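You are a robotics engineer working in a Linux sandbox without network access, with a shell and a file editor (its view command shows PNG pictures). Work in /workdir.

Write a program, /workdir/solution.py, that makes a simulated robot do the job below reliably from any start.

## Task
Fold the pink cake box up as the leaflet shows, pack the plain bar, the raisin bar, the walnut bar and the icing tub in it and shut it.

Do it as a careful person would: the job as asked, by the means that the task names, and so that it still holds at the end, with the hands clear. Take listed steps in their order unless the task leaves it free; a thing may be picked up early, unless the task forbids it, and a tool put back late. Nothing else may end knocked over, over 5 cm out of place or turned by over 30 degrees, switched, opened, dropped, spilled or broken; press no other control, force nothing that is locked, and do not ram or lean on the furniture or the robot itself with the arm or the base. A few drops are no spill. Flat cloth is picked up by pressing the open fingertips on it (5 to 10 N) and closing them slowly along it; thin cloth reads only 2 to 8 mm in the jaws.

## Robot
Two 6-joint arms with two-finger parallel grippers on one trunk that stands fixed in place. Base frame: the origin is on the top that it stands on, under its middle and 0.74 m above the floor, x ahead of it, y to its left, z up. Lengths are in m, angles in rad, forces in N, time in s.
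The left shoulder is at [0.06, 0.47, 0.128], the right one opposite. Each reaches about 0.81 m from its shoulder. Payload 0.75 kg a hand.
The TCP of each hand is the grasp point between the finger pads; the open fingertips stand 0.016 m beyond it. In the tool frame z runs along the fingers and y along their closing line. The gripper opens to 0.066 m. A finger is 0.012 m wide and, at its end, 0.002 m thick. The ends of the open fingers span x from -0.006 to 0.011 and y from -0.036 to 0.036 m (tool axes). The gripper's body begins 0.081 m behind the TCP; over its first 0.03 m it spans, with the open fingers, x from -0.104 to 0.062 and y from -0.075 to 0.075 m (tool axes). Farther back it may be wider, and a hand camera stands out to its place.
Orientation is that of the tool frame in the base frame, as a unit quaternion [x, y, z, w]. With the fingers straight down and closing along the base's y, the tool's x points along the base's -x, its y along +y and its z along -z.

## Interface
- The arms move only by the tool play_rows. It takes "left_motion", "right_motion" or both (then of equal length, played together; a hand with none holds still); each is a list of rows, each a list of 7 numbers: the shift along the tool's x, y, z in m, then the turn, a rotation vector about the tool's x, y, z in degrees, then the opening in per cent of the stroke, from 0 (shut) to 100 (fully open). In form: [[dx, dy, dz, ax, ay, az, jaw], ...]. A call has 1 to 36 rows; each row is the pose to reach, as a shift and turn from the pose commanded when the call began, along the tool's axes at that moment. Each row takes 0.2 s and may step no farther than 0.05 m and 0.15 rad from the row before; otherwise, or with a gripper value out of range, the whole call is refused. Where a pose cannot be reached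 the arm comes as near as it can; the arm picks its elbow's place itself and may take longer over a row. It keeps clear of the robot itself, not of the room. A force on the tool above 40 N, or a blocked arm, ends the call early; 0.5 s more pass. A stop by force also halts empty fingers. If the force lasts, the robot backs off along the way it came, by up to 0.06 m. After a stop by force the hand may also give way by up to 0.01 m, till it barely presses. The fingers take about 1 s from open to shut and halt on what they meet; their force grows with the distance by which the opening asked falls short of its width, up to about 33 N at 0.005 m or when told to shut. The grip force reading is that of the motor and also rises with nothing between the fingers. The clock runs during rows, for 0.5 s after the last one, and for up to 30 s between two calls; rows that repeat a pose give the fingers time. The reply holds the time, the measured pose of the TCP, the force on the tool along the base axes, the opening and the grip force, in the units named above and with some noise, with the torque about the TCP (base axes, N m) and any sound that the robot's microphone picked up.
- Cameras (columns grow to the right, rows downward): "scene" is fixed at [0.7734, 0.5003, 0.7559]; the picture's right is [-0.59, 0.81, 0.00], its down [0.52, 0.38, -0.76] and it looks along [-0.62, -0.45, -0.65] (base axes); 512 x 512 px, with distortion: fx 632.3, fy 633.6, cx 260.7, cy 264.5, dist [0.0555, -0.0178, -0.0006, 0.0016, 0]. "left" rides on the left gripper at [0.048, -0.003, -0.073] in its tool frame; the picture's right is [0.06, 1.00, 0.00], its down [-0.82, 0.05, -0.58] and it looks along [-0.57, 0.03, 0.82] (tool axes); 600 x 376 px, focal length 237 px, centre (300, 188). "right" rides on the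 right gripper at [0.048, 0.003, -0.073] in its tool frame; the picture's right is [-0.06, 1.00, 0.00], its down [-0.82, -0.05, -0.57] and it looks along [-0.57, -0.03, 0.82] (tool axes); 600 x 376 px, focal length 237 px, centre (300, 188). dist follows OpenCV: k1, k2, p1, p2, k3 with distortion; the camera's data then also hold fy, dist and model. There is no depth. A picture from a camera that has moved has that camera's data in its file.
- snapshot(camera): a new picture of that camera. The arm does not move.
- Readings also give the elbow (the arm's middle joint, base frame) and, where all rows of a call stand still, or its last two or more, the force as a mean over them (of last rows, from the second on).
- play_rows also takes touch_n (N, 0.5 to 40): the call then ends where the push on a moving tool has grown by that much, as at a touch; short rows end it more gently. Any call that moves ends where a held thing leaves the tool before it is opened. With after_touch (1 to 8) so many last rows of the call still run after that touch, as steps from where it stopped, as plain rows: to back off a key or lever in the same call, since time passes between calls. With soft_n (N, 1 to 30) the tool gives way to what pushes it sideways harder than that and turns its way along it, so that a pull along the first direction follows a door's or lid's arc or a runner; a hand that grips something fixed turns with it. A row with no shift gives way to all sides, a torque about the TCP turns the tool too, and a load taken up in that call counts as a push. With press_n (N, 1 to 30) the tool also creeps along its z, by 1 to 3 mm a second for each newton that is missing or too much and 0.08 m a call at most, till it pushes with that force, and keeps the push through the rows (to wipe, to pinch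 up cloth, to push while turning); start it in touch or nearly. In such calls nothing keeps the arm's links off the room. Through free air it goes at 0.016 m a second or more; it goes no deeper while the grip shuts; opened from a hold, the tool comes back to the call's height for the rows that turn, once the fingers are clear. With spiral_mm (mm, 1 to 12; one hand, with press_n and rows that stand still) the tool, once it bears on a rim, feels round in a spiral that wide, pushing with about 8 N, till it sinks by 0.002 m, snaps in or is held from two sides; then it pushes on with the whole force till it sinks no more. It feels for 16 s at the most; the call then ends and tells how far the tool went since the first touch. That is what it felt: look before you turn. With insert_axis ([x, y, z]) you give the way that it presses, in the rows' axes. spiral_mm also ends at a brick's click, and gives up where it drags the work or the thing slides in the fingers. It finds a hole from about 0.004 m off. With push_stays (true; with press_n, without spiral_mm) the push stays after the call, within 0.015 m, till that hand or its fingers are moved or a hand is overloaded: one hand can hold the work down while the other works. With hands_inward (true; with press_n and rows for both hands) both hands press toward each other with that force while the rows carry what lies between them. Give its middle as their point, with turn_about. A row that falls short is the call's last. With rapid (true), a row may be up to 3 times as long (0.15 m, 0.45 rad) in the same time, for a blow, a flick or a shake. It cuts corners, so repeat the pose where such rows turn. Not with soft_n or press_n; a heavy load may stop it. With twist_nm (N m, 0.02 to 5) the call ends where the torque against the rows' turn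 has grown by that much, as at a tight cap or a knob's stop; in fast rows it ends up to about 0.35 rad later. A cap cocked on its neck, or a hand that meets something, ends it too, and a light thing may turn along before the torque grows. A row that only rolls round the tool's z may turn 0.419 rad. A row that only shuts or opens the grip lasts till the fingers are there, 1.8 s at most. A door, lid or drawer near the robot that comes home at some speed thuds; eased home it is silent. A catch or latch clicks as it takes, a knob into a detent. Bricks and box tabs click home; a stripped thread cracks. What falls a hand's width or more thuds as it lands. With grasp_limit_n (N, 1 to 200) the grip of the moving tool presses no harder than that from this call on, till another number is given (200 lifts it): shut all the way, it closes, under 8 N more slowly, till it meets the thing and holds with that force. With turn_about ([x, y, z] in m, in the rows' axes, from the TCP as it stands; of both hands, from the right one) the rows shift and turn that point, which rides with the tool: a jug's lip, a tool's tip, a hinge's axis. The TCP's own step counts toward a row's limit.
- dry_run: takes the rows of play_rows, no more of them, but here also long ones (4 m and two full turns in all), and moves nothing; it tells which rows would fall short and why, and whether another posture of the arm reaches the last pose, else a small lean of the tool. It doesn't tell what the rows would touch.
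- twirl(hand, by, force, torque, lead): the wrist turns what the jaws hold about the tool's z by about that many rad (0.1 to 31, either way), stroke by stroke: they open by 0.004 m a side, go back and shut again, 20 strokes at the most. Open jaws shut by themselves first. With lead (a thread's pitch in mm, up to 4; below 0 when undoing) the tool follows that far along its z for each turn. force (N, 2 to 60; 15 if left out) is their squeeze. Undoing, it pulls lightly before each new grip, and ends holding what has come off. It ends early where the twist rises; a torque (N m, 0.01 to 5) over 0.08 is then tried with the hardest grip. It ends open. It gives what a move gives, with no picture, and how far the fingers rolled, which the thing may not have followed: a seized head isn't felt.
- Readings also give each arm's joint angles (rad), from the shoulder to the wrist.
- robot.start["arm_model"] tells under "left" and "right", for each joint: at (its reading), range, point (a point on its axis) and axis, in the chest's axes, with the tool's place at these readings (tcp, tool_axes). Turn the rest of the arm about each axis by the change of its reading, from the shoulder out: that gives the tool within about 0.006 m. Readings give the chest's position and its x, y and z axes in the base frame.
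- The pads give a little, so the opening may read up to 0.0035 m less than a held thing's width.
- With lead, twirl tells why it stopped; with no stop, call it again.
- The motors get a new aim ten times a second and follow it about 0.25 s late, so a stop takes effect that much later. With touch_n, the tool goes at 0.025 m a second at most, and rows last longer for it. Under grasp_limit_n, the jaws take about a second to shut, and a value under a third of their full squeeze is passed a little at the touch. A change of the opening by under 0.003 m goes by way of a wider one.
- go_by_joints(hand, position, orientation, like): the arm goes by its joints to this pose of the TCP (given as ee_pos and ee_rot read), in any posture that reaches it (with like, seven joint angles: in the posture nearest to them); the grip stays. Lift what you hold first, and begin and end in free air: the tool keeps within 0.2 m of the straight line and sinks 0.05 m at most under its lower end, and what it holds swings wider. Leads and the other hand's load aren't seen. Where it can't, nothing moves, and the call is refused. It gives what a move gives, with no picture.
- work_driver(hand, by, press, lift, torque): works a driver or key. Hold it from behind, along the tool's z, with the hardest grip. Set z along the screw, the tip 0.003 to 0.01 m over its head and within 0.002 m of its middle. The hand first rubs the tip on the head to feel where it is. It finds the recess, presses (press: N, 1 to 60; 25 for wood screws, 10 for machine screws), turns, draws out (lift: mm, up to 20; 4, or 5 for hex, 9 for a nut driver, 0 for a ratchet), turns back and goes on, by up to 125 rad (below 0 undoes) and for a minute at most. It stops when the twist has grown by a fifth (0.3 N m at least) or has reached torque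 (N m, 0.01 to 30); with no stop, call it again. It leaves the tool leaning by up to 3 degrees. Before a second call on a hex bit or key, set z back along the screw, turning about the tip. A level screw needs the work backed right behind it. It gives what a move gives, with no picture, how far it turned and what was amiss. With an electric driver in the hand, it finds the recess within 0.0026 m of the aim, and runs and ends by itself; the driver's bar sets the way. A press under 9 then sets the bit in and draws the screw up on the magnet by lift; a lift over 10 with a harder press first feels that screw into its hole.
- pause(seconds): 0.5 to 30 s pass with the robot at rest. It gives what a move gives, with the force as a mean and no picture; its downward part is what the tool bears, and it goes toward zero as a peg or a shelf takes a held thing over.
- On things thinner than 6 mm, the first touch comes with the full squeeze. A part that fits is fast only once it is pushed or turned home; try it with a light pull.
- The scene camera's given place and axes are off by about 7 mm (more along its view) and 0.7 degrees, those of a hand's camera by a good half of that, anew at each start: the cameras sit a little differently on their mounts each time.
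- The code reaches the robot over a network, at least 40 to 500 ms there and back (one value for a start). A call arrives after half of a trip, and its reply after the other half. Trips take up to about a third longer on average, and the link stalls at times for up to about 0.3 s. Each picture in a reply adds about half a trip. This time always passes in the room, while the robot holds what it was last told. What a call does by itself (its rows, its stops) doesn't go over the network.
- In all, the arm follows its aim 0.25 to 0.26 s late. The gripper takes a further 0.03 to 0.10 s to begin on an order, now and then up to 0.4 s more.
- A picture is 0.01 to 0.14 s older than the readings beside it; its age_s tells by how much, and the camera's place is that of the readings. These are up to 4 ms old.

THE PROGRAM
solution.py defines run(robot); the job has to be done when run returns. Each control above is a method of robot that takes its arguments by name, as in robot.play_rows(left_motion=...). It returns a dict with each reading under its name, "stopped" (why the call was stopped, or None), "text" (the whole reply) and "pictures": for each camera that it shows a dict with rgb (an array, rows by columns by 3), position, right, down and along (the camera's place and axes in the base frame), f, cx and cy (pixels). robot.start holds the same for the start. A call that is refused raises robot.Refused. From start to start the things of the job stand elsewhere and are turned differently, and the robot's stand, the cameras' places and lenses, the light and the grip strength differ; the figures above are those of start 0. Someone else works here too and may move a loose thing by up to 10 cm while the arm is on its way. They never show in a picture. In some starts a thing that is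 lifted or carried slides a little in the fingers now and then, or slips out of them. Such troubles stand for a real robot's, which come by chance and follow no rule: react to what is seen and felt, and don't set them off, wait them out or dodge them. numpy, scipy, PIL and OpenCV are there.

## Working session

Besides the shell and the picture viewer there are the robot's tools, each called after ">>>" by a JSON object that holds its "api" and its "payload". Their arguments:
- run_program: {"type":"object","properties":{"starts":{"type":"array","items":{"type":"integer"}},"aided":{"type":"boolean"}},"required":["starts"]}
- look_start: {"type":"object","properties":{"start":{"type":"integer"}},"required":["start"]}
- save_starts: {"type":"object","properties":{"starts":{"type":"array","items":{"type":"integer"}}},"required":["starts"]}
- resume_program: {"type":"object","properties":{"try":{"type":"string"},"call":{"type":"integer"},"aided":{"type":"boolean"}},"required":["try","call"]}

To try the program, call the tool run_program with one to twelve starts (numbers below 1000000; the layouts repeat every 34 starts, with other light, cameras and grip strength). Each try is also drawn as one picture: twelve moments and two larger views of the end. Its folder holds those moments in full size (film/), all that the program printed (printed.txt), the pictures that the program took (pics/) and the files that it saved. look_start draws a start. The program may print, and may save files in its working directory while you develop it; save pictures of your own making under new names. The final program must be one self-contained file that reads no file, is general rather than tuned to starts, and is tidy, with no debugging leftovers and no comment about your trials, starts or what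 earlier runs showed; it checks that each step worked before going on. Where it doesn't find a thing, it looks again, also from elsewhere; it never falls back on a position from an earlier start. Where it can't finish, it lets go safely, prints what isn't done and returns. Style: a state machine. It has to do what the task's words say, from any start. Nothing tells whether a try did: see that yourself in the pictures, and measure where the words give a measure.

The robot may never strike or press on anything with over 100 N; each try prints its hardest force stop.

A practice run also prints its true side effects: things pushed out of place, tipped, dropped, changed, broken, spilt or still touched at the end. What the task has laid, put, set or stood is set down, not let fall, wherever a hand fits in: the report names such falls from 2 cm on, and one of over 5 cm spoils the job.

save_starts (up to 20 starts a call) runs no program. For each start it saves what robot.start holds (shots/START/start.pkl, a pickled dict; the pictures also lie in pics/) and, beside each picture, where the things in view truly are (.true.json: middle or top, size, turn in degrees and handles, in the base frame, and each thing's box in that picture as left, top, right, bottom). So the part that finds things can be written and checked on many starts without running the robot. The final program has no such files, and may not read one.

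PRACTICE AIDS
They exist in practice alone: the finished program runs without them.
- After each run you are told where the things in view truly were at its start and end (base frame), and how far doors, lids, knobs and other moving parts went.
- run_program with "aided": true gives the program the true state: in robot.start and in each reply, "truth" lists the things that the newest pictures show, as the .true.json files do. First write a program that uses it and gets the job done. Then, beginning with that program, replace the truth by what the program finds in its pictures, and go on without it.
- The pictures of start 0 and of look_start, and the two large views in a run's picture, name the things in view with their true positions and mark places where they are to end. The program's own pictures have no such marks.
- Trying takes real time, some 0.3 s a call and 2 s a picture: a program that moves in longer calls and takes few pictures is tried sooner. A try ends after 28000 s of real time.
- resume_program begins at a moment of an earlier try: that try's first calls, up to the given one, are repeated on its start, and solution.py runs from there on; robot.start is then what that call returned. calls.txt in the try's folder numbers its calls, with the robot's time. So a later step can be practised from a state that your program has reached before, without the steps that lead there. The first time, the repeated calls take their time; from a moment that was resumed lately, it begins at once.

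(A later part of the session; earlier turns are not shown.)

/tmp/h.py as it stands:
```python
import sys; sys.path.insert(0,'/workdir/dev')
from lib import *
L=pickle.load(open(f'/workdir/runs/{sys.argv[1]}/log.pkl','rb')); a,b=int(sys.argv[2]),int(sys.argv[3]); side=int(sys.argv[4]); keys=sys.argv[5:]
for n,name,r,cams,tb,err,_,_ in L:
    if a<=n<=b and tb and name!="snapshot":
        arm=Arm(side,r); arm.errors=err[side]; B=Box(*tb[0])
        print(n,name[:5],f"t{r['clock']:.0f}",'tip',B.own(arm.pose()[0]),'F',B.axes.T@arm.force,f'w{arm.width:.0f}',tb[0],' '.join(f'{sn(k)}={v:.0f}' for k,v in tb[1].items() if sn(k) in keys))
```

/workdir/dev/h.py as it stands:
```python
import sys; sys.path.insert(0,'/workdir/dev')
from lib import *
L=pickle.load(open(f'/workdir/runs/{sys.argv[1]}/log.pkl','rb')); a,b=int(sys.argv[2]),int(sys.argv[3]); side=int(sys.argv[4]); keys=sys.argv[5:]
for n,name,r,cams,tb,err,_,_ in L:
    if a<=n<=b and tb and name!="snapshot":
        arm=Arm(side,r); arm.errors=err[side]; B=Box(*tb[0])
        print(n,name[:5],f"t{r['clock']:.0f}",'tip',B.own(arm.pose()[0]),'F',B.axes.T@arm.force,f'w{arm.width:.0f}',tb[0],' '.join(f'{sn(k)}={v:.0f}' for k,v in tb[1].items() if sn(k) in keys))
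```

```bash
cd /workdir; for k in 4 9 11 13 16 22 28 6 19; do echo "--- $k"; grep -E "^==|Trying|STOP|SOUND" runs/045_start$k/out.txt | grep -v "^Trying.*stopped in" | sed -E 's/== //; s/t=[0-9]* //; s/(fe|be)[+-]=(8[4-9]|90)( |$)//g; s/(out|top|in)[+-]=(8[7-9]|9[0-3])( |$)//g; s/; the commanded.*//; s/\(the readings.*//; s/ +/ /g; s/the //g; s/stopped in row//' | cut -c1-130 | awk '!/^pack .* 1 |^slide tray to things 1|SOUND.*click, click$|^fold right wing 1|^line box up for side/'; done
```

```text
--- 4
line box up for back wall 1 [64] box[ 233. -102. 13.] 
line box up for back wall 2 [84] box[ 243. -100. 20.] 
line box up for back wall 3 [102] box[252. -96. 24.] 
fold back wall 1 [139] box[259. -98. 23.] be+=-33 back=84 be-=-26 wing-=2 lid=-43
line box up for front wall 1 [158] box[263. -93. 6.] be+=-33 back=83 be-=-26 wing-=2 lid=-47
line box up for front wall 2 [174] box[273. -88. 3.] be+=-34 back=83 be-=-26 wing-=2 lid=-47
fold front wall 1 [202] box[272. -90. 3.] fe+=-32 front=94 be+=-33 back=83 fe-=-32 be-=-26 wing-=2 lid=-47
 STOP[234]  1 (right hand): held thing left tool
fold right ears 1 [243] box[273. -91. 1.] fe+=-32 front=92 be+=-33 back=83 fe-=92 lid=-44
fold left ears 1 [287] box[274. -90. 1.] front=91 wing+=-16 fe-=92 lid=-42
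roll right wall 1 [324] box[274. -92. 1.] front=91 wing+=-16 lid=-43
roll left wall 1 [358] box[275. -91. 1.] front=91 wing+=-16 lid=-43
fold left wing 1 [428] box[237. -4. 0.] front=91 back=86 wing+=91 wing-=92 lid=-33
crease tuck 1 [554] box[245. -1. -1.] back=86 wing+=91 wing-=92 lid=16 tuck=47
shut lid 1 [592] box[249. -3. -4.] front=91 wing+=91 wing-=92 lid=93 tuck=87
--- 9
line box up for back wall 1 [60] box[ 284. -102. 11.] 
line box up for back wall 2 [80] box[ 294. -101. 19.] 
line box up for back wall 3 [102] box[298. -98. 21.] 
line box up for back wall 4 [120] box[296. -99. 22.] 
fold back wall 1 [158] box[307. -92. 20.] be-=-27 back=84 wing-=4 lid=-40 be+=-31
line box up for front wall 1 [179] box[319. -90. 1.] be-=-27 back=83 wing-=4 lid=-41 be+=-32
fold front wall 1 [208] box[318. -91. 0.] fe-=-31 front=94 be-=-27 back=83 wing-=4 fe+=-31 lid=-42 be+=-32
fold right ears 1 [251] box[320. -92. 0.] front=91 back=83 wing-=9 fe+=-31 lid=-48
 STOP[280]  1 (left hand): held thing left tool
fold left ears 1 [289] box[317. -90. 2.] front=91 back=75 wing-=9 lid=-42 
stand walls up 1 [316] box[318. -90. 2.] back=83 wing-=9 lid=-44 
roll right wall 1 [371] box[322. -92. 1.] back=86 wing-=9 lid=-44 
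roll left wall 1 [407] box[322. -93. 2.] back=86 wing-=9 lid=-44
fold left wing 1 [486] box[233. -1. -1.] front=91 back=87 wing-=91 lid=-34 wing+=91
crease tuck 1 [631] box[241. 5. -2.] back=87 wing-=91 lid=15 wing+=91 tuck=47
shut lid 1 [666] box[242. 4. -5.] front=90 wing-=91 lid=93 wing+=91 tuck=86
--- 11
line box up for back wall 1 [57] box[255. -99. 10.] 
line box up for back wall 2 [73] box[302. -97. 24.] 
 STOP[98]  7 (left hand): force on tool passed its limit at 42 N 
fold back wall 1 [109] box[315. -84. 24.] be-=4 back=66 wing-=-40 lid=-4
line box up for back wall 3 [128] box[304. -95. 27.] be-=4 back=63 wing-=-40 lid=-4
line box up for back wall 4 [143] box[303. -95. 32.] be-=4 back=63 wing-=-40 lid=-3
fold back wall 2 [172] box[306. -97. 33.] be-=-18 back=84 wing-=-19 lid=-38 be+=-30
line box up for front wall 1 [190] box[308. -97. 15.] be-=-18 back=82 wing-=-19 lid=-42
line box up for front wall 2 [208] box[320. -89. 3.] be-=-18 back=83 wing-=-19 lid=-42 be+=-30
line box up for front wall 3 [225] box[322. -92. 2.] be-=-18 back=83 wing-=-19 lid=-42 be+=-30
fold front wall 1 [252] box[320. -94. 1.] fe-=-29 fe+=-26 be-=-18 back=82 front=93 wing-=-20 lid=-42 be+=-30
 STOP[270]  1 (right hand): held thing left tool
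fold right ears 1 [279] box[319. -97. -1.] fe+=-26 be-=-18 back=83 front=87 wing-=-20 lid=-42 be+=-30
fold right ears 2 [307] box[320. -99. -1.] fe+=-26 back=84 front=87 wing-=-27 lid=-37
fold left ears 1 [349] box[322. -99. -1.] back=86 front=91 wing-=-27 lid=-37 be+=83
 STOP[370]  1 (right hand): held thing left tool
roll right wall 1 [379] box[ 322. -101. -1.] in-=27 top-=59 out-=51 back=86 front=90 wing-=-27 lid=-37 be+=83
roll right wall 2 [414] box[ 324. -105. -1.] back=86 wing-=-27 lid=-37 be+=83
roll left wall 1 [449] box[ 324. -105. 0.] back=86 wing-=-27 lid=-37 
fold left wing 1 [524] box[234. -2. 1.] back=91 front=90 wing-=91 lid=-31 wing+=94
crease tuck 1 [651] box[233. 2. 1.] back=91 front=89 wing-=91 lid=19 tuck=47 wing+=93
 STOP[681]  4 (right hand): held thing left tool
shut lid 1 [690] box[237. 2. 0.] back=91 front=88 wing-=91 lid=91 tuck=89 wing+=93
--- 13
line box up for back wall 1 [62] box[295. -98. 24.] 
fold back wall 1 [100] box[297. -91. 23.] be+=-31 be-=-26 back=84 lid=-42
line box up for front wall 1 [119] box[315. -91. 0.] be+=-32 be-=-26 back=83 lid=-43
fold front wall 1 [150] box[314. -93. 0.] fe-=-34 be+=-32 front=95 be-=-26 back=83 fe+=-34 lid=-43
fold right ears 1 [191] box[ 296. -100. -12.] fe-=-4 be+=-32 front=86 be-=-26 back=83 fe+=-34 lid=-44
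line box up for ears 1 [211] box[319. -96. -4.] fe-=-4 be+=-30 front=86 be-=-26 fe+=-34 lid=-44
fold right ears 2 [253] box[325. -97. -2.] front=91 back=83 fe+=-34 lid=-42
 STOP[283]  1 (left hand): held thing left tool
fold left ears 1 [292] box[323. -95. 0.] wing+=-11 front=92 back=75 lid=-43
stand walls up 1 [316] box[324. -95. 0.] wing+=-14 back=82 lid=-44
roll right wall 1 [347] box[324. -96. 0.] wing+=-14 back=86 lid=-45
roll left wall 1 [380] box[324. -96. -1.] wing+=-14 back=86 lid=-45
fold left wing 1 [453] box[238. -3. 0.] wing+=90 front=91 back=87 wing-=92 lid=-33
crease tuck 1 [590] box[242. -2. 0.] wing+=90 back=87 wing-=92 lid=20 tuck=45
shut lid 1 [628] box[241. -4. -1.] wing+=90 front=88 wing-=92 lid=92 tuck=87
--- 16
line box up for back wall 1 [60] box[297. -95. 25.] 
fold back wall 1 [95] box[301. -88. 21.] be-=-18 back=82 wing-=7 lid=-41 be+=-27
line box up for front wall 1 [117] box[322. -90. 0.] be-=-18 back=82 wing-=7 lid=-43 be+=-28
fold front wall 1 [145] box[321. -92. -1.] fe-=-36 be-=-18 back=82 front=95 wing-=7 lid=-43 be+=-28 fe+=-36
fold right ears 1 [190] box[323. -94. -1.] back=82 front=91 wing-=8 lid=-47 fe+=-36
 STOP[218]  1 (left hand): held thing left tool
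fold left ears 1 [227] box[323. -92. 1.] back=76 front=91 wing-=8 lid=-42 wing+=-17
stand walls up 1 [256] box[323. -92. 1.] back=83 wing-=8 lid=-43 wing+=-16
roll right wall 1 [300] box[324. -94. 1.] back=85 wing-=8 lid=-43 wing+=-16
roll left wall 1 [337] box[323. -94. 1.] back=86 wing-=8 lid=-43 wing+=-16
fold left wing 1 [412] box[235. -1. -1.] back=91 front=91 wing-=94 lid=-32 wing+=94
crease tuck 1 [540] box[233. 0. -2.] back=91 front=90 wing-=94 lid=19 tuck=45 wing+=93
shut lid 1 [577] box[234. -1. -3.] front=89 wing-=94 lid=90 tuck=89 wing+=93
--- 22
line box up for back wall 1 [63] box[ 295. -100. 23.] 
fold back wall 1 [103] box[305. -97. 20.] be-=-20 back=82 be+=-28 lid=-40 wing-=3
line box up for front wall 1 [122] box[322. -91. 1.] be-=-20 back=82 be+=-28 lid=-42 wing-=3
fold front wall 1 [150] box[321. -93. 0.] fe-=-21 front=91 be-=-20 back=82 fe+=-21 be+=-28 lid=-42 wing-=3
 STOP[176]  1 (right hand): held thing left tool
fold right ears 1 [185] box[322. -95. -2.] front=89 be-=83 back=82 fe+=-20 be+=-28 lid=-43 wing-=3
fold left ears 1 [226] box[325. -95. -1.] be-=82 back=83 lid=-40 wing-=3 wing+=-11
roll right wall 1 [259] box[325. -99. -2.] back=86 lid=-41 wing-=3 wing+=-11
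roll left wall 1 [301] box[325. -97. -1.] back=86 lid=-42 wing-=3 wing+=-11
fold left wing 1 [376] box[236. -4. -1.] front=88 back=86 lid=-32 wing-=91 wing+=92
crease tuck 1 [504] box[246. -1. -2.] back=86 lid=16 wing-=91 wing+=92 tuck=48
shut lid 1 [543] box[249. -3. -6.] front=88 lid=94 wing-=91 wing+=92 tuck=85
--- 28
line box up for back wall 1 [59] box[298. -96. 25.] 
Trying to fold back wall: lid is not between fingers
fold back wall 1 [89] box[311. -84. 14.] 
line box up for back wall 2 [106] box[300. -94. 23.] 
fold back wall 2 [143] box[307. -94. 22.] be-=-18 back=84 lid=-38 be+=-29 wing-=7
line box up for front wall 1 [164] box[321. -91. -1.] be-=-18 back=82 lid=-40 be+=-29 wing-=7
fold front wall 1 [192] box[320. -93. -1.] fe-=-34 fe+=-29 be-=-18 back=82 front=95 lid=-40 be+=-29 wing-=7
fold right ears 1 [235] box[ 301. -101. -13.] fe-=-4 fe+=-28 be-=-18 back=83 front=85 lid=-41 be+=-29 wing-=7
line box up for ears 1 [253] box[316. -93. -3.] fe-=-4 fe+=-28 be-=-18 back=82 lid=-41 be+=-28 wing-=7
 STOP[284]  1 (right hand): held thing left tool
fold right ears 2 [293] box[315. -96. -4.] fe+=-28 back=82 front=92 lid=-45 be+=-28 wing-=10
 STOP[326]  1 (left hand): held thing left tool
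fold left ears 1 [335] box[314. -96. -2.] back=76 front=91 lid=-40 wing-=10
stand walls up 1 [360] box[314. -95. -2.] back=82 lid=-39 wing-=10
roll right wall 1 [410] box[323. -96. 0.] in-=97 top-=83 back=85 lid=-40 wing-=10
latch right wall 1 [419] box[323. -95. 0.] back=85 front=91 lid=-40 wing-=10
 STOP[446]  2 (left hand): held thing left tool
roll left wall 1 [455] box[324. -95. -1.] in+=43 top+=57 out+=51 back=86 lid=-40 wing-=10
 STOP[472]  1 (left hand): held thing left tool
roll left wall 2 [481] box[325. -95. -1.] in+=43 top+=57 out+=51 back=86 lid=-40 wing-=10
roll left wall 3 [511] box[325. -96. -2.] in+=95 top+=84 back=86 lid=-40 wing-=10
latch left wall 1 [523] box[325. -97. -2.] back=86 front=91 lid=-40 wing-=10
fold left wing 1 [597] box[242. -3. -2.] back=91 front=91 lid=-31 wing-=93 wing+=92
crease tuck 1 [732] box[243. 1. -3.] back=91 front=87 lid=16 wing-=93 tuck=48 wing+=92
 STOP[767]  4 (right hand): held thing left tool
shut lid 1 [776] box[249. 0. -6.] back=91 front=89 lid=91 wing-=93 tuck=89 wing+=92
--- 6
line box up for back wall 1 [63] box[299. -99. 25.] 
fold back wall 1 [102] box[304. -93. 24.] be+=-24 back=81 be-=-17 lid=-40
line box up for front wall 1 [124] box[332. -88. 2.] be+=-23 back=81 be-=-17 lid=-43
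line box up for front wall 2 [141] box[323. -91. 1.] be+=-22 back=80 be-=-17 lid=-43
fold front wall 1 [171] box[322. -93. 0.] fe+=-20 front=91 be+=-22 fe-=-20 back=80 be-=-17 lid=-43
fold right ears 1 [215] box[325. -93. -1.] fe+=-20 front=89 back=82 wing-=2 lid=-43
fold left ears 1 [257] box[328. -93. -1.] front=90 be+=83 back=82 wing-=2 lid=-42
roll right wall 1 [314] box[320. -95. 1.] front=90 be+=83 back=83 out-=51 top-=36 in-=68 wing-=2 lid=-42
roll right wall 2 [346] box[321. -96. 1.] front=90 be+=83 back=83 out-=51 top-=36 in-=70 wing-=2 lid=-42
roll right wall 3 [375] box[322. -97. 1.] front=90 be+=83 back=83 out-=51 top-=36 in-=71 wing-=2 lid=-42
roll right wall 4 [407] box[322. -97. 1.] front=90 be+=83 back=82 out-=51 top-=36 in-=72 wing-=2 lid=-42
roll right wall 5 [435] box[323. -99. 1.] front=90 be+=83 back=83 out-=51 top-=36 in-=72 wing-=2 lid=-42
--- 19
Trying to line box up for back wall: left hand does not get to its place
line box up for back wall 1 [58] box[ 138. -132. 15.] 
Trying to line box up for back wall: left hand does not get to its place
line box up for back wall 2 [76] box[ 138. -130. 15.] 
Trying to line box up for back wall: left hand does not get to its place
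line box up for back wall 3 [93] box[ 138. -130. 15.] 
Trying to line box up for back wall: left hand does not get to its place
line box up for back wall 4 [112] box[ 138. -129. 15.] 
Trying to line box up for back wall: left hand does not get to its place
line box up for back wall 5 [131] box[ 138. -128. 15.] 
Trying to line box up for back wall: left hand does not get to its place
line box up for back wall 6 [148] box[ 139. -127. 15.] 
Trying to line box up for back wall: left hand does not get to its place
line box up for back wall 7 [165] box[ 139. -125. 15.] 
Trying to line box up for back wall: left hand does not get to its place
line box up for back wall 8 [182] box[ 139. -125. 15.] 
```

View /workdir/runs/045_start22/film.png

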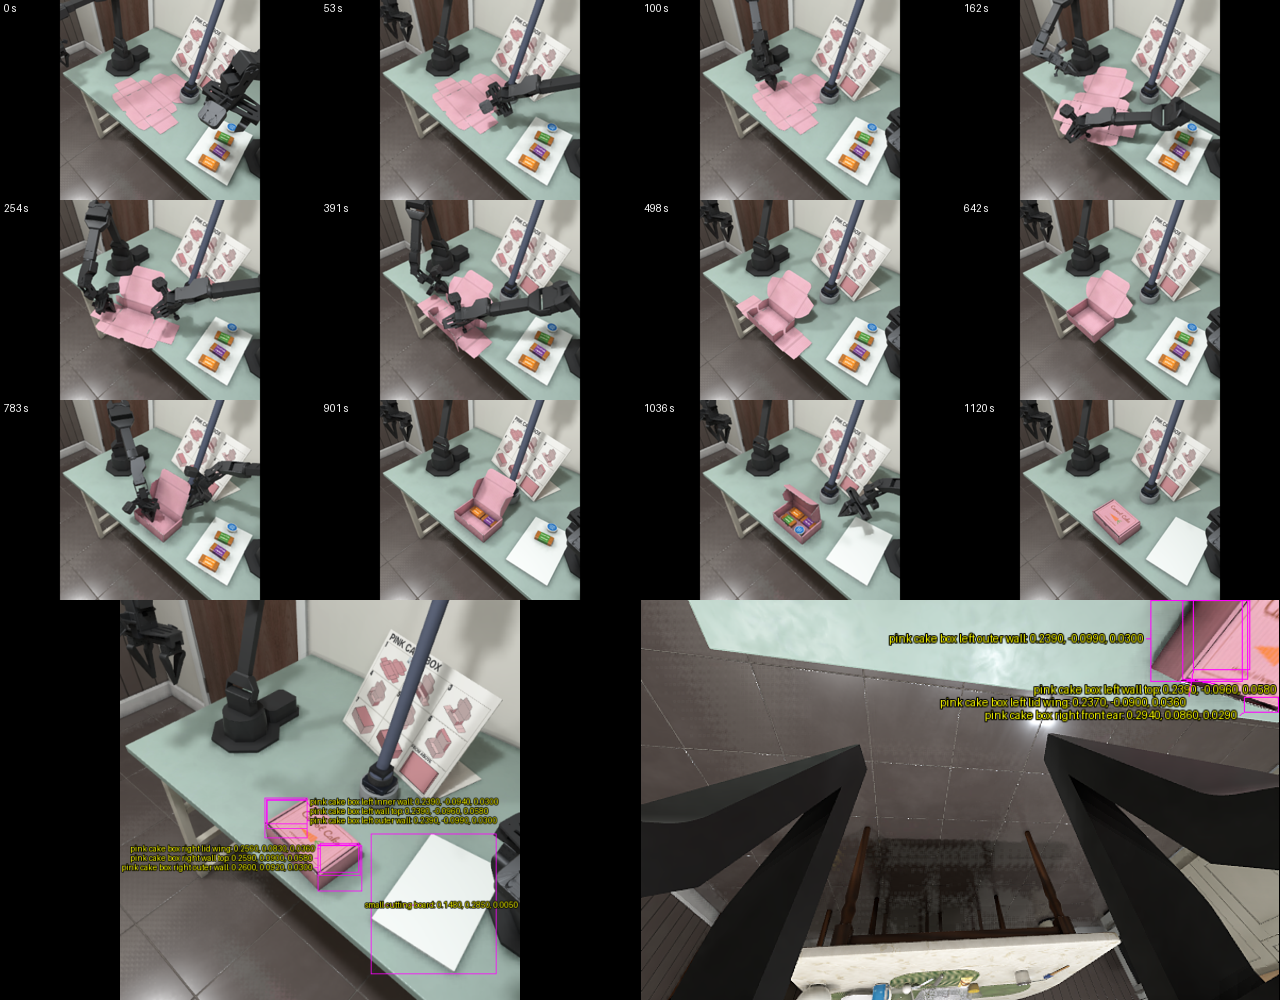

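```bash
cd /workdir; for k in 4 9 11 13 16 22 28 1 25 33; do grep items runs/045_start$k/out.txt | tail -1 | cut -c1-200; done; echo; python dev/h.py 045_start1 70 86 1 back lid | cut -c1-120;  python dev/h.py 045_start1 76 86 -1 | cut -c1-100; echo;  python dev/h.py 045_start11 92 99 1 back lid wing- | cut -c1-130;  python dev/h.py 045_start11 88 99 -1 | cut -c1-100
```

```text
items pla[-40. -42.  12.] y0 t0 | rai[-39.  39.  12.] y1 t0 | wal[ 14. -38.  12.] y1 t0 | ici[21. 42. 13.] y-83 t0
items pla[-40. -43.  12.] y0 t0 | rai[-40.  41.  12.] y1 t0 | wal[ 11. -34.  12.] y0 t0 | ici[19. 42. 13.] y84 t0
items pla[-39.4 -40.6  12. ] y0 t0 | rai[-36.6  41.3  12. ] y-1 t0 | wal[ 16.7 -36.6  12. ] y-1 t0 | ici[21.4 40.3 13. ] y83 t0
items pla[-39.7 -41.3  12. ] y0 t0 | rai[-40.3  40.7  12. ] y0 t0 | wal[ 15.4 -35.3  12. ] y1 t0 | ici[17.7 42.7 13. ] y79 t0
items pla[-39. -39.  12.] y0 t0 | rai[-39.  41.  12.] y0 t0 | wal[ 15. -37.  12.] y1 t0 | ici[22. 41. 13.] y79 t0
items pla[-37.3 -39.7  12. ] y0 t0 | rai[-38.7  39.3  12. ] y0 t0 | wal[ 17.7 -37.7  12. ] y0 t0 | ici[25.3 42.4 13. ] y-83 t0
items pla[-37.2 -43.7  12. ] y3 t0 | rai[-37.7  42.3  12. ] y2 t0 | wal[ 14.6 -35.8  12. ] y-1 t0 | ici[24.3 41.4 13. ] y-80 t0
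items pla[-39.3 -38.7  12. ] y0 t0 | rai[-37.7  40.3  12. ] y0 t0 | wal[ 15.7 -37.7  12. ] y-1 t0 | ici[30.3 41.5 13. ] y83 t0
items pla[-39.7 -39.3  12. ] y0 t0 | rai[-36.3  37.6  12. ] y3 t0 | wal[ 17.4 -35.3  12. ] y1 t0 | ici[22.7 42.6 13. ] y82 t0
items pla[-39. -42.  12.] y0 t0 | rai[-39.  42.  12.] y2 t0 | wal[ 16. -36.  12.] y1 t0 | ici[26. 43. 13.] y70 t0

70 play_ t157 tip [100.4 -70.5  -9.7] F [0.  1.  1.4] w0 [ 298. -100.   24.] back=-1 lid=0
71 play_ t158 tip [ 98.1 -70.1 -12.3] F [0.8 0.1 1.5] w0 [ 300. -100.   24.] back=-1 lid=0
72 play_ t159 tip [ 98.5 -67.5 -16.7] F [0.6 1.5 3.6] w0 [ 301. -100.   23.] back=-1 lid=0
73 go_by t163 tip [ 97.7 -67.3 -17.1] F [0.8 0.9 1.3] w0 [ 302. -100.   23.] back=-1 lid=0
74 play_ t165 tip [ 97.7 -67.3 -17.1] F [-0.3  0.2  1.7] w0 [ 302. -100.   23.] back=-1 lid=0
75 play_ t167 tip [ 97.4 -67.1 -18.4] F [0.4 0.5 2. ] w0 [ 302. -100.   23.] back=-1 lid=0
76 play_ t168 tip [ 97.4 -67.1 -18.4] F [-0.3  1.   1.1] w0 [ 302. -100.   23.] back=-1 lid=0
77 play_ t170 tip [ 96.5 -67.8 -18.4] F [-0.1  1.2  2.1] w0 [303. -97.  22.] back=-1 lid=-0
78 play_ t172 tip [ 94.4 -70.8  42.4] F [-0.3 -1.1 -2.7] w0 [302. -96.  24.] back=-1 lid=-0
79 play_ t174 tip [ 16.9  21.6 109.3] F [ 0.7 -5.7 -0.9] w0 [301. -95.  24.] back=-1 lid=-0
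80 play_ t176 tip [25.9 -2.6 12.1] F [-1.   5.3  2. ] w0 [293. -93.  21.] back=0 lid=-0
81 play_ t177 tip [26.  -4.1 11.6] F [ 0.9 -0.7  2.4] w0 [293. -94.  21.] back=1 lid=-0
82 play_ t178 tip [25.6 -4.6  7.1] F [ 0.6 -2.9  4.3] w0 [291. -89.  21.] back=5 lid=-0
83 play_ t181 tip [25.8 -3.8  3.1] F [ 1.5  3.2 27.3] w0 [290. -89.  21.] back=13 lid=-1
85 play_ t183 tip [26.1 -5.   6. ] F [-0.5  0.9  3.4] w0 [288. -86.  15.] back=15 lid=0
86 play_ t186 tip [26.2 -6.6  4.8] F [ 1.7 -0.2 18.1] w0 [289. -88.  15.] back=20 lid=0
76 play_ t168 tip [-113.8 -121.3   30.8] F [ 1.2 -1.  -2.9] w60 [ 302. -100.   23.] 
77 play_ t170 tip [-112.9  -73.2   31.4] F [ 0.9 -0.1 -0.6] w60 [303. -97.  22.] 
78 play_ t172 tip [-114.6  -70.6   31.1] F [ 1.3 -0.6 -0.5] w60 [302. -96.  24.] 
79 play_ t174 tip [-114.1  -71.9   31.1] F [ 0.9 -0.1 -0.7] w60 [301. -95.  24.] 
80 play_ t176 tip [-103.2  -82.4   31.1] F [ 1.2 -1.  -1.2] w60 [293. -93.  21.] 
81 play_ t177 tip [-103.3  -81.    31.1] F [-0.2 -1.3 -0.4] w60 [293. -94.  21.] 
82 play_ t178 tip [-103.2  -86.4   31.1] F [ 0.7  0.5 -1.2] w60 [291. -89.  21.] 
83 play_ t181 tip [-101.5  -87.    31. ] F [-0.5 -1.2 -2.8] w60 [290. -89.  21.] 
85 play_ t183 tip [-97.7 -85.3  34.8] F [ 0.1  0.1 -2.9] w60 [288. -86.  15.] 
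86 play_ t186 tip [-98.4 -84.4  33.8] F [-0.7 -0.3 -2.6] w60 [289. -88.  15.] 

92 play_ t197 tip [26.   0.8 10.2] F [-1.8  5.  29.8] w0 [290. -91.  13.] back=75 wing-=-35 lid=4
93 play_ t199 tip [25.2  1.1 10.7] F [-2.8  6.2 28.1] w0 [290. -91.  13.] back=80 wing-=-51 lid=10
94 play_ t203 tip [24.5  1.   6.4] F [ 5.1  7.2 29. ] w0 [312. -84.  23.] back=122 wing-=-67 lid=-21
95 play_ t204 tip [24.1  1.5  5.9] F [ 4.   8.1 31. ] w0 [312. -84.  23.] back=122 wing-=-67 lid=-22
96 play_ t205 tip [23.7  0.5  5.9] F [ 4.7  9.4 31.4] w0 [312. -83.  23.] back=123 wing-=-67 lid=-24
97 pause t221 tip [24.6  0.6  6.5] F [ 4.   7.6 29.8] w0 [313. -83.  23.] back=125 wing-=-70 lid=-28
98 play_ t223 tip [23.8 -0.6  9. ] F [ 0.3 -1.6  0.2] w0 [313. -82.  23.] back=103 wing-=-61 lid=4
99 play_ t226 tip [24.4 -0.9  7.2] F [ 0.2  6.5 24. ] w0 [314. -83.  24.] back=102 wing-=-61 lid=6
88 play_ t189 tip [-105.1  -76.3   31.5] F [-0.7  0.9 -1.3] w60 [301. -94.  21.] 
89 play_ t190 tip [-104.9  -78.5   31.5] F [-0.8 -0.4 -1.4] w60 [300. -92.  21.] 
90 play_ t193 tip [-102.7  -81.7   31.5] F [-0.6 -0.8 -1.4] w60 [299. -91.  20.] 
92 play_ t197 tip [-41.6 -88.4  80.2] F [  0.1  -6.9 -10.3] w60 [290. -91.  13.] 
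93 play_ t199 tip [-62.8 -89.4  74.2] F [ 3.2 -5.7 -4.9] w6 [290. -91.  13.] 
94 play_ t203 tip [-31.3 -88.7  49.6] F [-15.1 -14.    8.7] w7 [312. -84.  23.] 
95 play_ t204 tip [-31.  -88.7  49.1] F [-13.6 -12.3   9.9] w7 [312. -84.  23.] 
96 play_ t205 tip [-30.2 -90.   48.6] F [-14.4 -12.8  11.6] w7 [312. -83.  23.] 
97 pause t221 tip [-29.  -89.3  47.2] F [ -8.9 -10.2   6.8] w8 [313. -83.  23.] 
98 play_ t223 tip [-47.  -89.1  58.1] F [-2.4  0.7  0.4] w4 [313. -82.  23.] 
99 play_ t226 tip [-49.1 -89.5  55.9] F [-3.4 -1.8  0.4] w4 [314. -83.  24.] 
```

```bash
cd /workdir; ls; wc -l src/*.py dev/*.py; cat solution.py; cat src/p0_math.py src/p1_blank.py
```

```text
__pycache__
cal
dev
geo.py
pics
rect.py
runs
shots
solution.py
src
start0
v
   127 src/p0_math.py
    83 src/p1_blank.py
   236 src/p2_rig.py
   235 src/p3_vision.py
   144 src/p4_moves.py
    62 src/p5_sight.py
   362 src/p6_steps.py
   155 src/p7_machine.py
    11 dev/base.py
    79 dev/dry.py
    23 dev/e1.py
    15 dev/e10.py
    19 dev/e11.py
    18 dev/e2.py
    22 dev/e3.py
    19 dev/e4.py
    11 dev/e5.py
    17 dev/e6.py
    19 dev/e7.py
     9 dev/e8.py
    18 dev/e9.py
    33 dev/errfit.py
    21 dev/ex.py
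    78 dev/fitcal.py
     7 dev/h.py
    33 dev/kin.py
   108 dev/lib.py
   107 dev/model.py
    19 dev/prof.py
    31 dev/servo.py
    24 dev/servo2.py
    18 dev/show.py
    33 dev/st.py
     5 dev/t.py
    10 dev/t_dry.py
    16 dev/t_edge.py
    12 dev/t_k.py
     7 dev/t_scene.py
    16 dev/t_self.py
    16 dev/t_tips.py
    99 dev/xl.py
  2377 total
import sys,os
sys.path.insert(0,'/workdir/dev')
from lib import *
def run(robot):
    k=int(os.getcwd().split('start')[-1]) if 'start' in os.getcwd() else 0
    o=[1,4,6,9,11,13,16,19,22,25,28,33].index(k) if k in [1,4,6,9,11,13,16,19,22,25,28,33] else 0
    whole(robot,talk=True,slant=(-24,-33)[o%2],squeeze=(12,200)[o//2%2],budget=1750)
"""Fold the pink cake box, pack it and shut it.

Lengths are in mm, hinge and tool angles in degrees, joint angles in rad. A side is +1 (left) or -1 (right).
The box frame lies in the middle of the box's floor, x toward the front wall, y toward the left wall.
"""
from collections import Counter
from contextlib import contextmanager

import cv2
import numpy as np
from scipy import ndimage
from scipy.optimize import least_squares
from scipy.spatial.transform import Rotation

LEFT, RIGHT = 1, -1
SIDES = (RIGHT, LEFT)
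UP = np.array([0.0, 0.0, 1.0])


class Setback(Exception):
    """An attempt went wrong; it may be made again."""


class Stopped(Setback):
    """The robot ended a move early."""


class Failed(Exception):
    """A step cannot be finished."""


# ---------------------------------------------------------------- geometry

def vec(*values):
    return np.array(values, float)


def unit(v):
    return v / (np.linalg.norm(v, axis=-1, keepdims=True) + 1e-12)


def turn(rotvec):
    return Rotation.from_rotvec(rotvec).as_matrix()


def turn_of(matrix):
    return Rotation.from_matrix(matrix).as_rotvec()


def rx(a):
    c, s = np.cos(a), np.sin(a)
    return np.array([[1, 0, 0], [0, c, -s], [0, s, c]])


def ry(a):
    c, s = np.cos(a), np.sin(a)
    return np.array([[c, 0, s], [0, 1, 0], [-s, 0, c]])


def rz(a):
    c, s = np.cos(a), np.sin(a)
    return np.array([[c, -s, 0], [s, c, 0], [0, 0, 1]])


def sin(degrees):
    return np.sin(np.radians(degrees))


def cos(degrees):
    return np.cos(np.radians(degrees))


def ramp(x, xs, ys):
    return float(np.interp(x, xs, ys))


def wrap(angle, period=360.0):
    return (angle + period / 2) % period - period / 2


# ---------------------------------------------------------------- the arms' kinematics

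TOOL_AXES = np.array([[0, 0, 1.0], [0, 1, 0], [-1, 0, 0]])
UPPER_ARM, ELBOW_OFFSET, FOREARM, HAND, FINGERTIP = 300.0, 60.0, 300.0, 199.7, 16.0
JOINT_RANGE = np.array([[-3.05, 3.05], [-1.81, 1.22], [0.04, 3.1], [-3.05, 3.05], [-1.83, 2.19], [-3.05, 3.05]])
STROKE = 66.0


def tool(heading, pitch, roll=0.0):
    """The fingers point along a heading, pitch below level; with no roll the jaws close level, camera beneath."""
    return rz(np.radians(heading)) @ ry(np.radians(pitch)) @ TOOL_AXES @ rz(np.radians(roll))


def chain(side, q):
    """Axes and places of the six joints, and the pose of the fingertips."""
    shoulder = vec(60, 470 * side, 128)
    waist = rz(-side * q[0])
    elbow = shoulder + waist @ ry(q[1]) @ vec(ELBOW_OFFSET, 0, UPPER_ARM)
    forearm = waist @ ry(q[1] + q[2] - np.pi / 2) @ rx(-side * q[3])
    wrist = elbow + forearm[:, 0] * FOREARM
    hand = forearm @ ry(q[4]) @ rx(-side * q[5]) @ TOOL_AXES
    axes = np.array([-side * UP, waist[:, 1], waist[:, 1], -side * forearm[:, 0], forearm[:, 1], -side * hand[:, 2]])
    places = np.array([shoulder, shoulder, elbow, wrist, wrist, wrist])
    return axes, places, wrist + hand[:, 2] * (HAND + FINGERTIP), hand


def forward(side, q):
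    return chain(side, q)[2:]


def inverse(side, tip, hand, near):
    """The joint angles nearest to near that put the fingertips at a pose."""
    wrist = tip - hand[:, 2] * (HAND + FINGERTIP) - vec(60, 470 * side, 128)
    upper, bend = np.hypot(UPPER_ARM, ELBOW_OFFSET), np.arctan2(ELBOW_OFFSET, UPPER_ARM)
    reach = np.linalg.norm(wrist)
    if reach > upper + FOREARM - 0.5:
        raise Setback("a pose is out of reach")
    heading = np.arctan2(wrist[1], wrist[0])
    lift = np.arccos((upper ** 2 + reach ** 2 - FOREARM ** 2) / (2 * upper * reach))
    q1 = np.arctan2(np.hypot(*wrist[:2]), wrist[2]) - lift - bend
    q2 = np.pi + bend - np.arccos((upper ** 2 + FOREARM ** 2 - reach ** 2) / (2 * upper * FOREARM))
    m = (rz(heading) @ ry(q1 + q2 - np.pi / 2)).T @ hand @ TOOL_AXES.T
    options = [vec(-side * heading, q1, q2, -side * np.arctan2(g * m[1, 0], -g * m[2, 0]),
                   g * np.arccos(np.clip(m[0, 0], -1, 1)), -side * np.arctan2(g * m[0, 1], g * m[0, 2]))
               for g in (1, -1)]
    return min(options, key=lambda q: np.abs(wrap(q - near, 2 * np.pi))[3:] @ vec(1, 1, 0.3))


# ---------------------------------------------------------------- the blank

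def blank_panels():
    """Each panel's parent, a point on its crease, the crease's axis and its outline, on the flat blank."""
    def across(*half):
        return list(half) + [(x, -y) for x, y in reversed(half)]

    panels = {
        "floor": (None, None, None, across((-61, 96), (61, 96))),
        "front": ("floor", (61, 0), (0, -1), across((61, 93.5), (117, 93.5), (117, 10), (110, 7), (107, 0.1))),
        "back": ("floor", (-61, 0), (0, 1), across((-118, 93.5), (-61, 93.5))),
        "lid": ("back", (-118, 0), (0, 1), across((-238, 88), (-118, 88))),
        "tuck": ("lid", (-238, 0), (0, 1), across((-289, 70), (-285, 79.5), (-276, 83.5), (-238, 83.5))),
    }
    ear = [(63, 93.5), (115.5, 93.5), (113.5, 125), (100.5, 150), (66, 150), (63, 147)]
    wing = [(-119.5, 88), (-124.5, 101), (-137.5, 115), (-155, 127.5), (-171, 136), (-215, 136), (-231.5, 88)]
    for s in SIDES:
        for kind, parent, crease, outline in (
                ("front ear", "front", 93.5, ear),
                ("back ear", "back", 93.5, [(-x, y) for x, y in ear]),
                ("wing", "lid", 88, wing),
                ("outer", "floor", 96, [(-61, 96), (61, 96), (61, 153), (-61, 153)]),
                ("top", ("outer", s), 153, [(-59, 153), (59, 153), (59, 157.7), (-59, 157.7)]),
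                ("inner", ("top", s), 157.7, [(-57.5, 157.7), (57.5, 157.7), (55.5, 213), (-55.5, 213)])):
            panels[kind, s] = (parent, (0, s * crease), (s, 0), [(x, s * y) for x, y in outline])
    return panels


PANELS = blank_panels()
HINGES = [name for name in PANELS if name != "floor"]
HALF_CARD = 1.0


def rim_samples(outline, spacing=4.0):
    """Points along an outline, each with the outline's direction there."""
    corners = np.array([(x, y, 0.0) for x, y in outline])
    points, ways = [], []
    for a, b in zip(corners, np.roll(corners, -1, 0)):
        count = int(np.linalg.norm(b - a) / spacing)
        points += [a + (b - a) * (k + 0.5) / count for k in range(count)]
        ways += [unit(b - a)] * count
    return np.array(points), np.array(ways)


RIMS = {name: rim_samples(panel[3]) for name, panel in PANELS.items()}


class Box:
    """Where the box lies and how far each crease is bent."""

    def __init__(self, x, y, yaw, angles=None):
        self.place = vec(x, y, yaw)
        self.angles = {name: 0.0 for name in HINGES} | (angles or {})

    def bent(self, angles):
        return Box(*self.place, self.angles | angles)

    @property
    def axes(self):
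        return rz(np.radians(self.place[2]))

    def at(self, *point):
        return self.axes @ vec(*point) + vec(*self.place[:2], 0)

    def own(self, point):
        """A point of the base frame in the box frame."""
        return (point - self.at(0, 0, 0)) @ self.axes

    def frames(self):
        """For each panel, the turn and shift that take its place on the flat blank into the base frame."""
        frames = {"floor": (self.axes, self.at(0, 0, HALF_CARD))}
        for name in HINGES:
            parent, crease, axis, _ = PANELS[name]
            axes, shift = frames[parent]
            bend, crease = turn(vec(*axis, 0) * np.radians(self.angles[name])), vec(*crease, 0)
            frames[name] = (axes @ bend, shift + axes @ (crease - bend @ crease))
        return frames

    def outlines(self):
        return {name: np.array([(x, y, 0.0) for x, y in PANELS[name][3]]) @ axes.T + shift
                for name, (axes, shift) in self.frames().items()}
```

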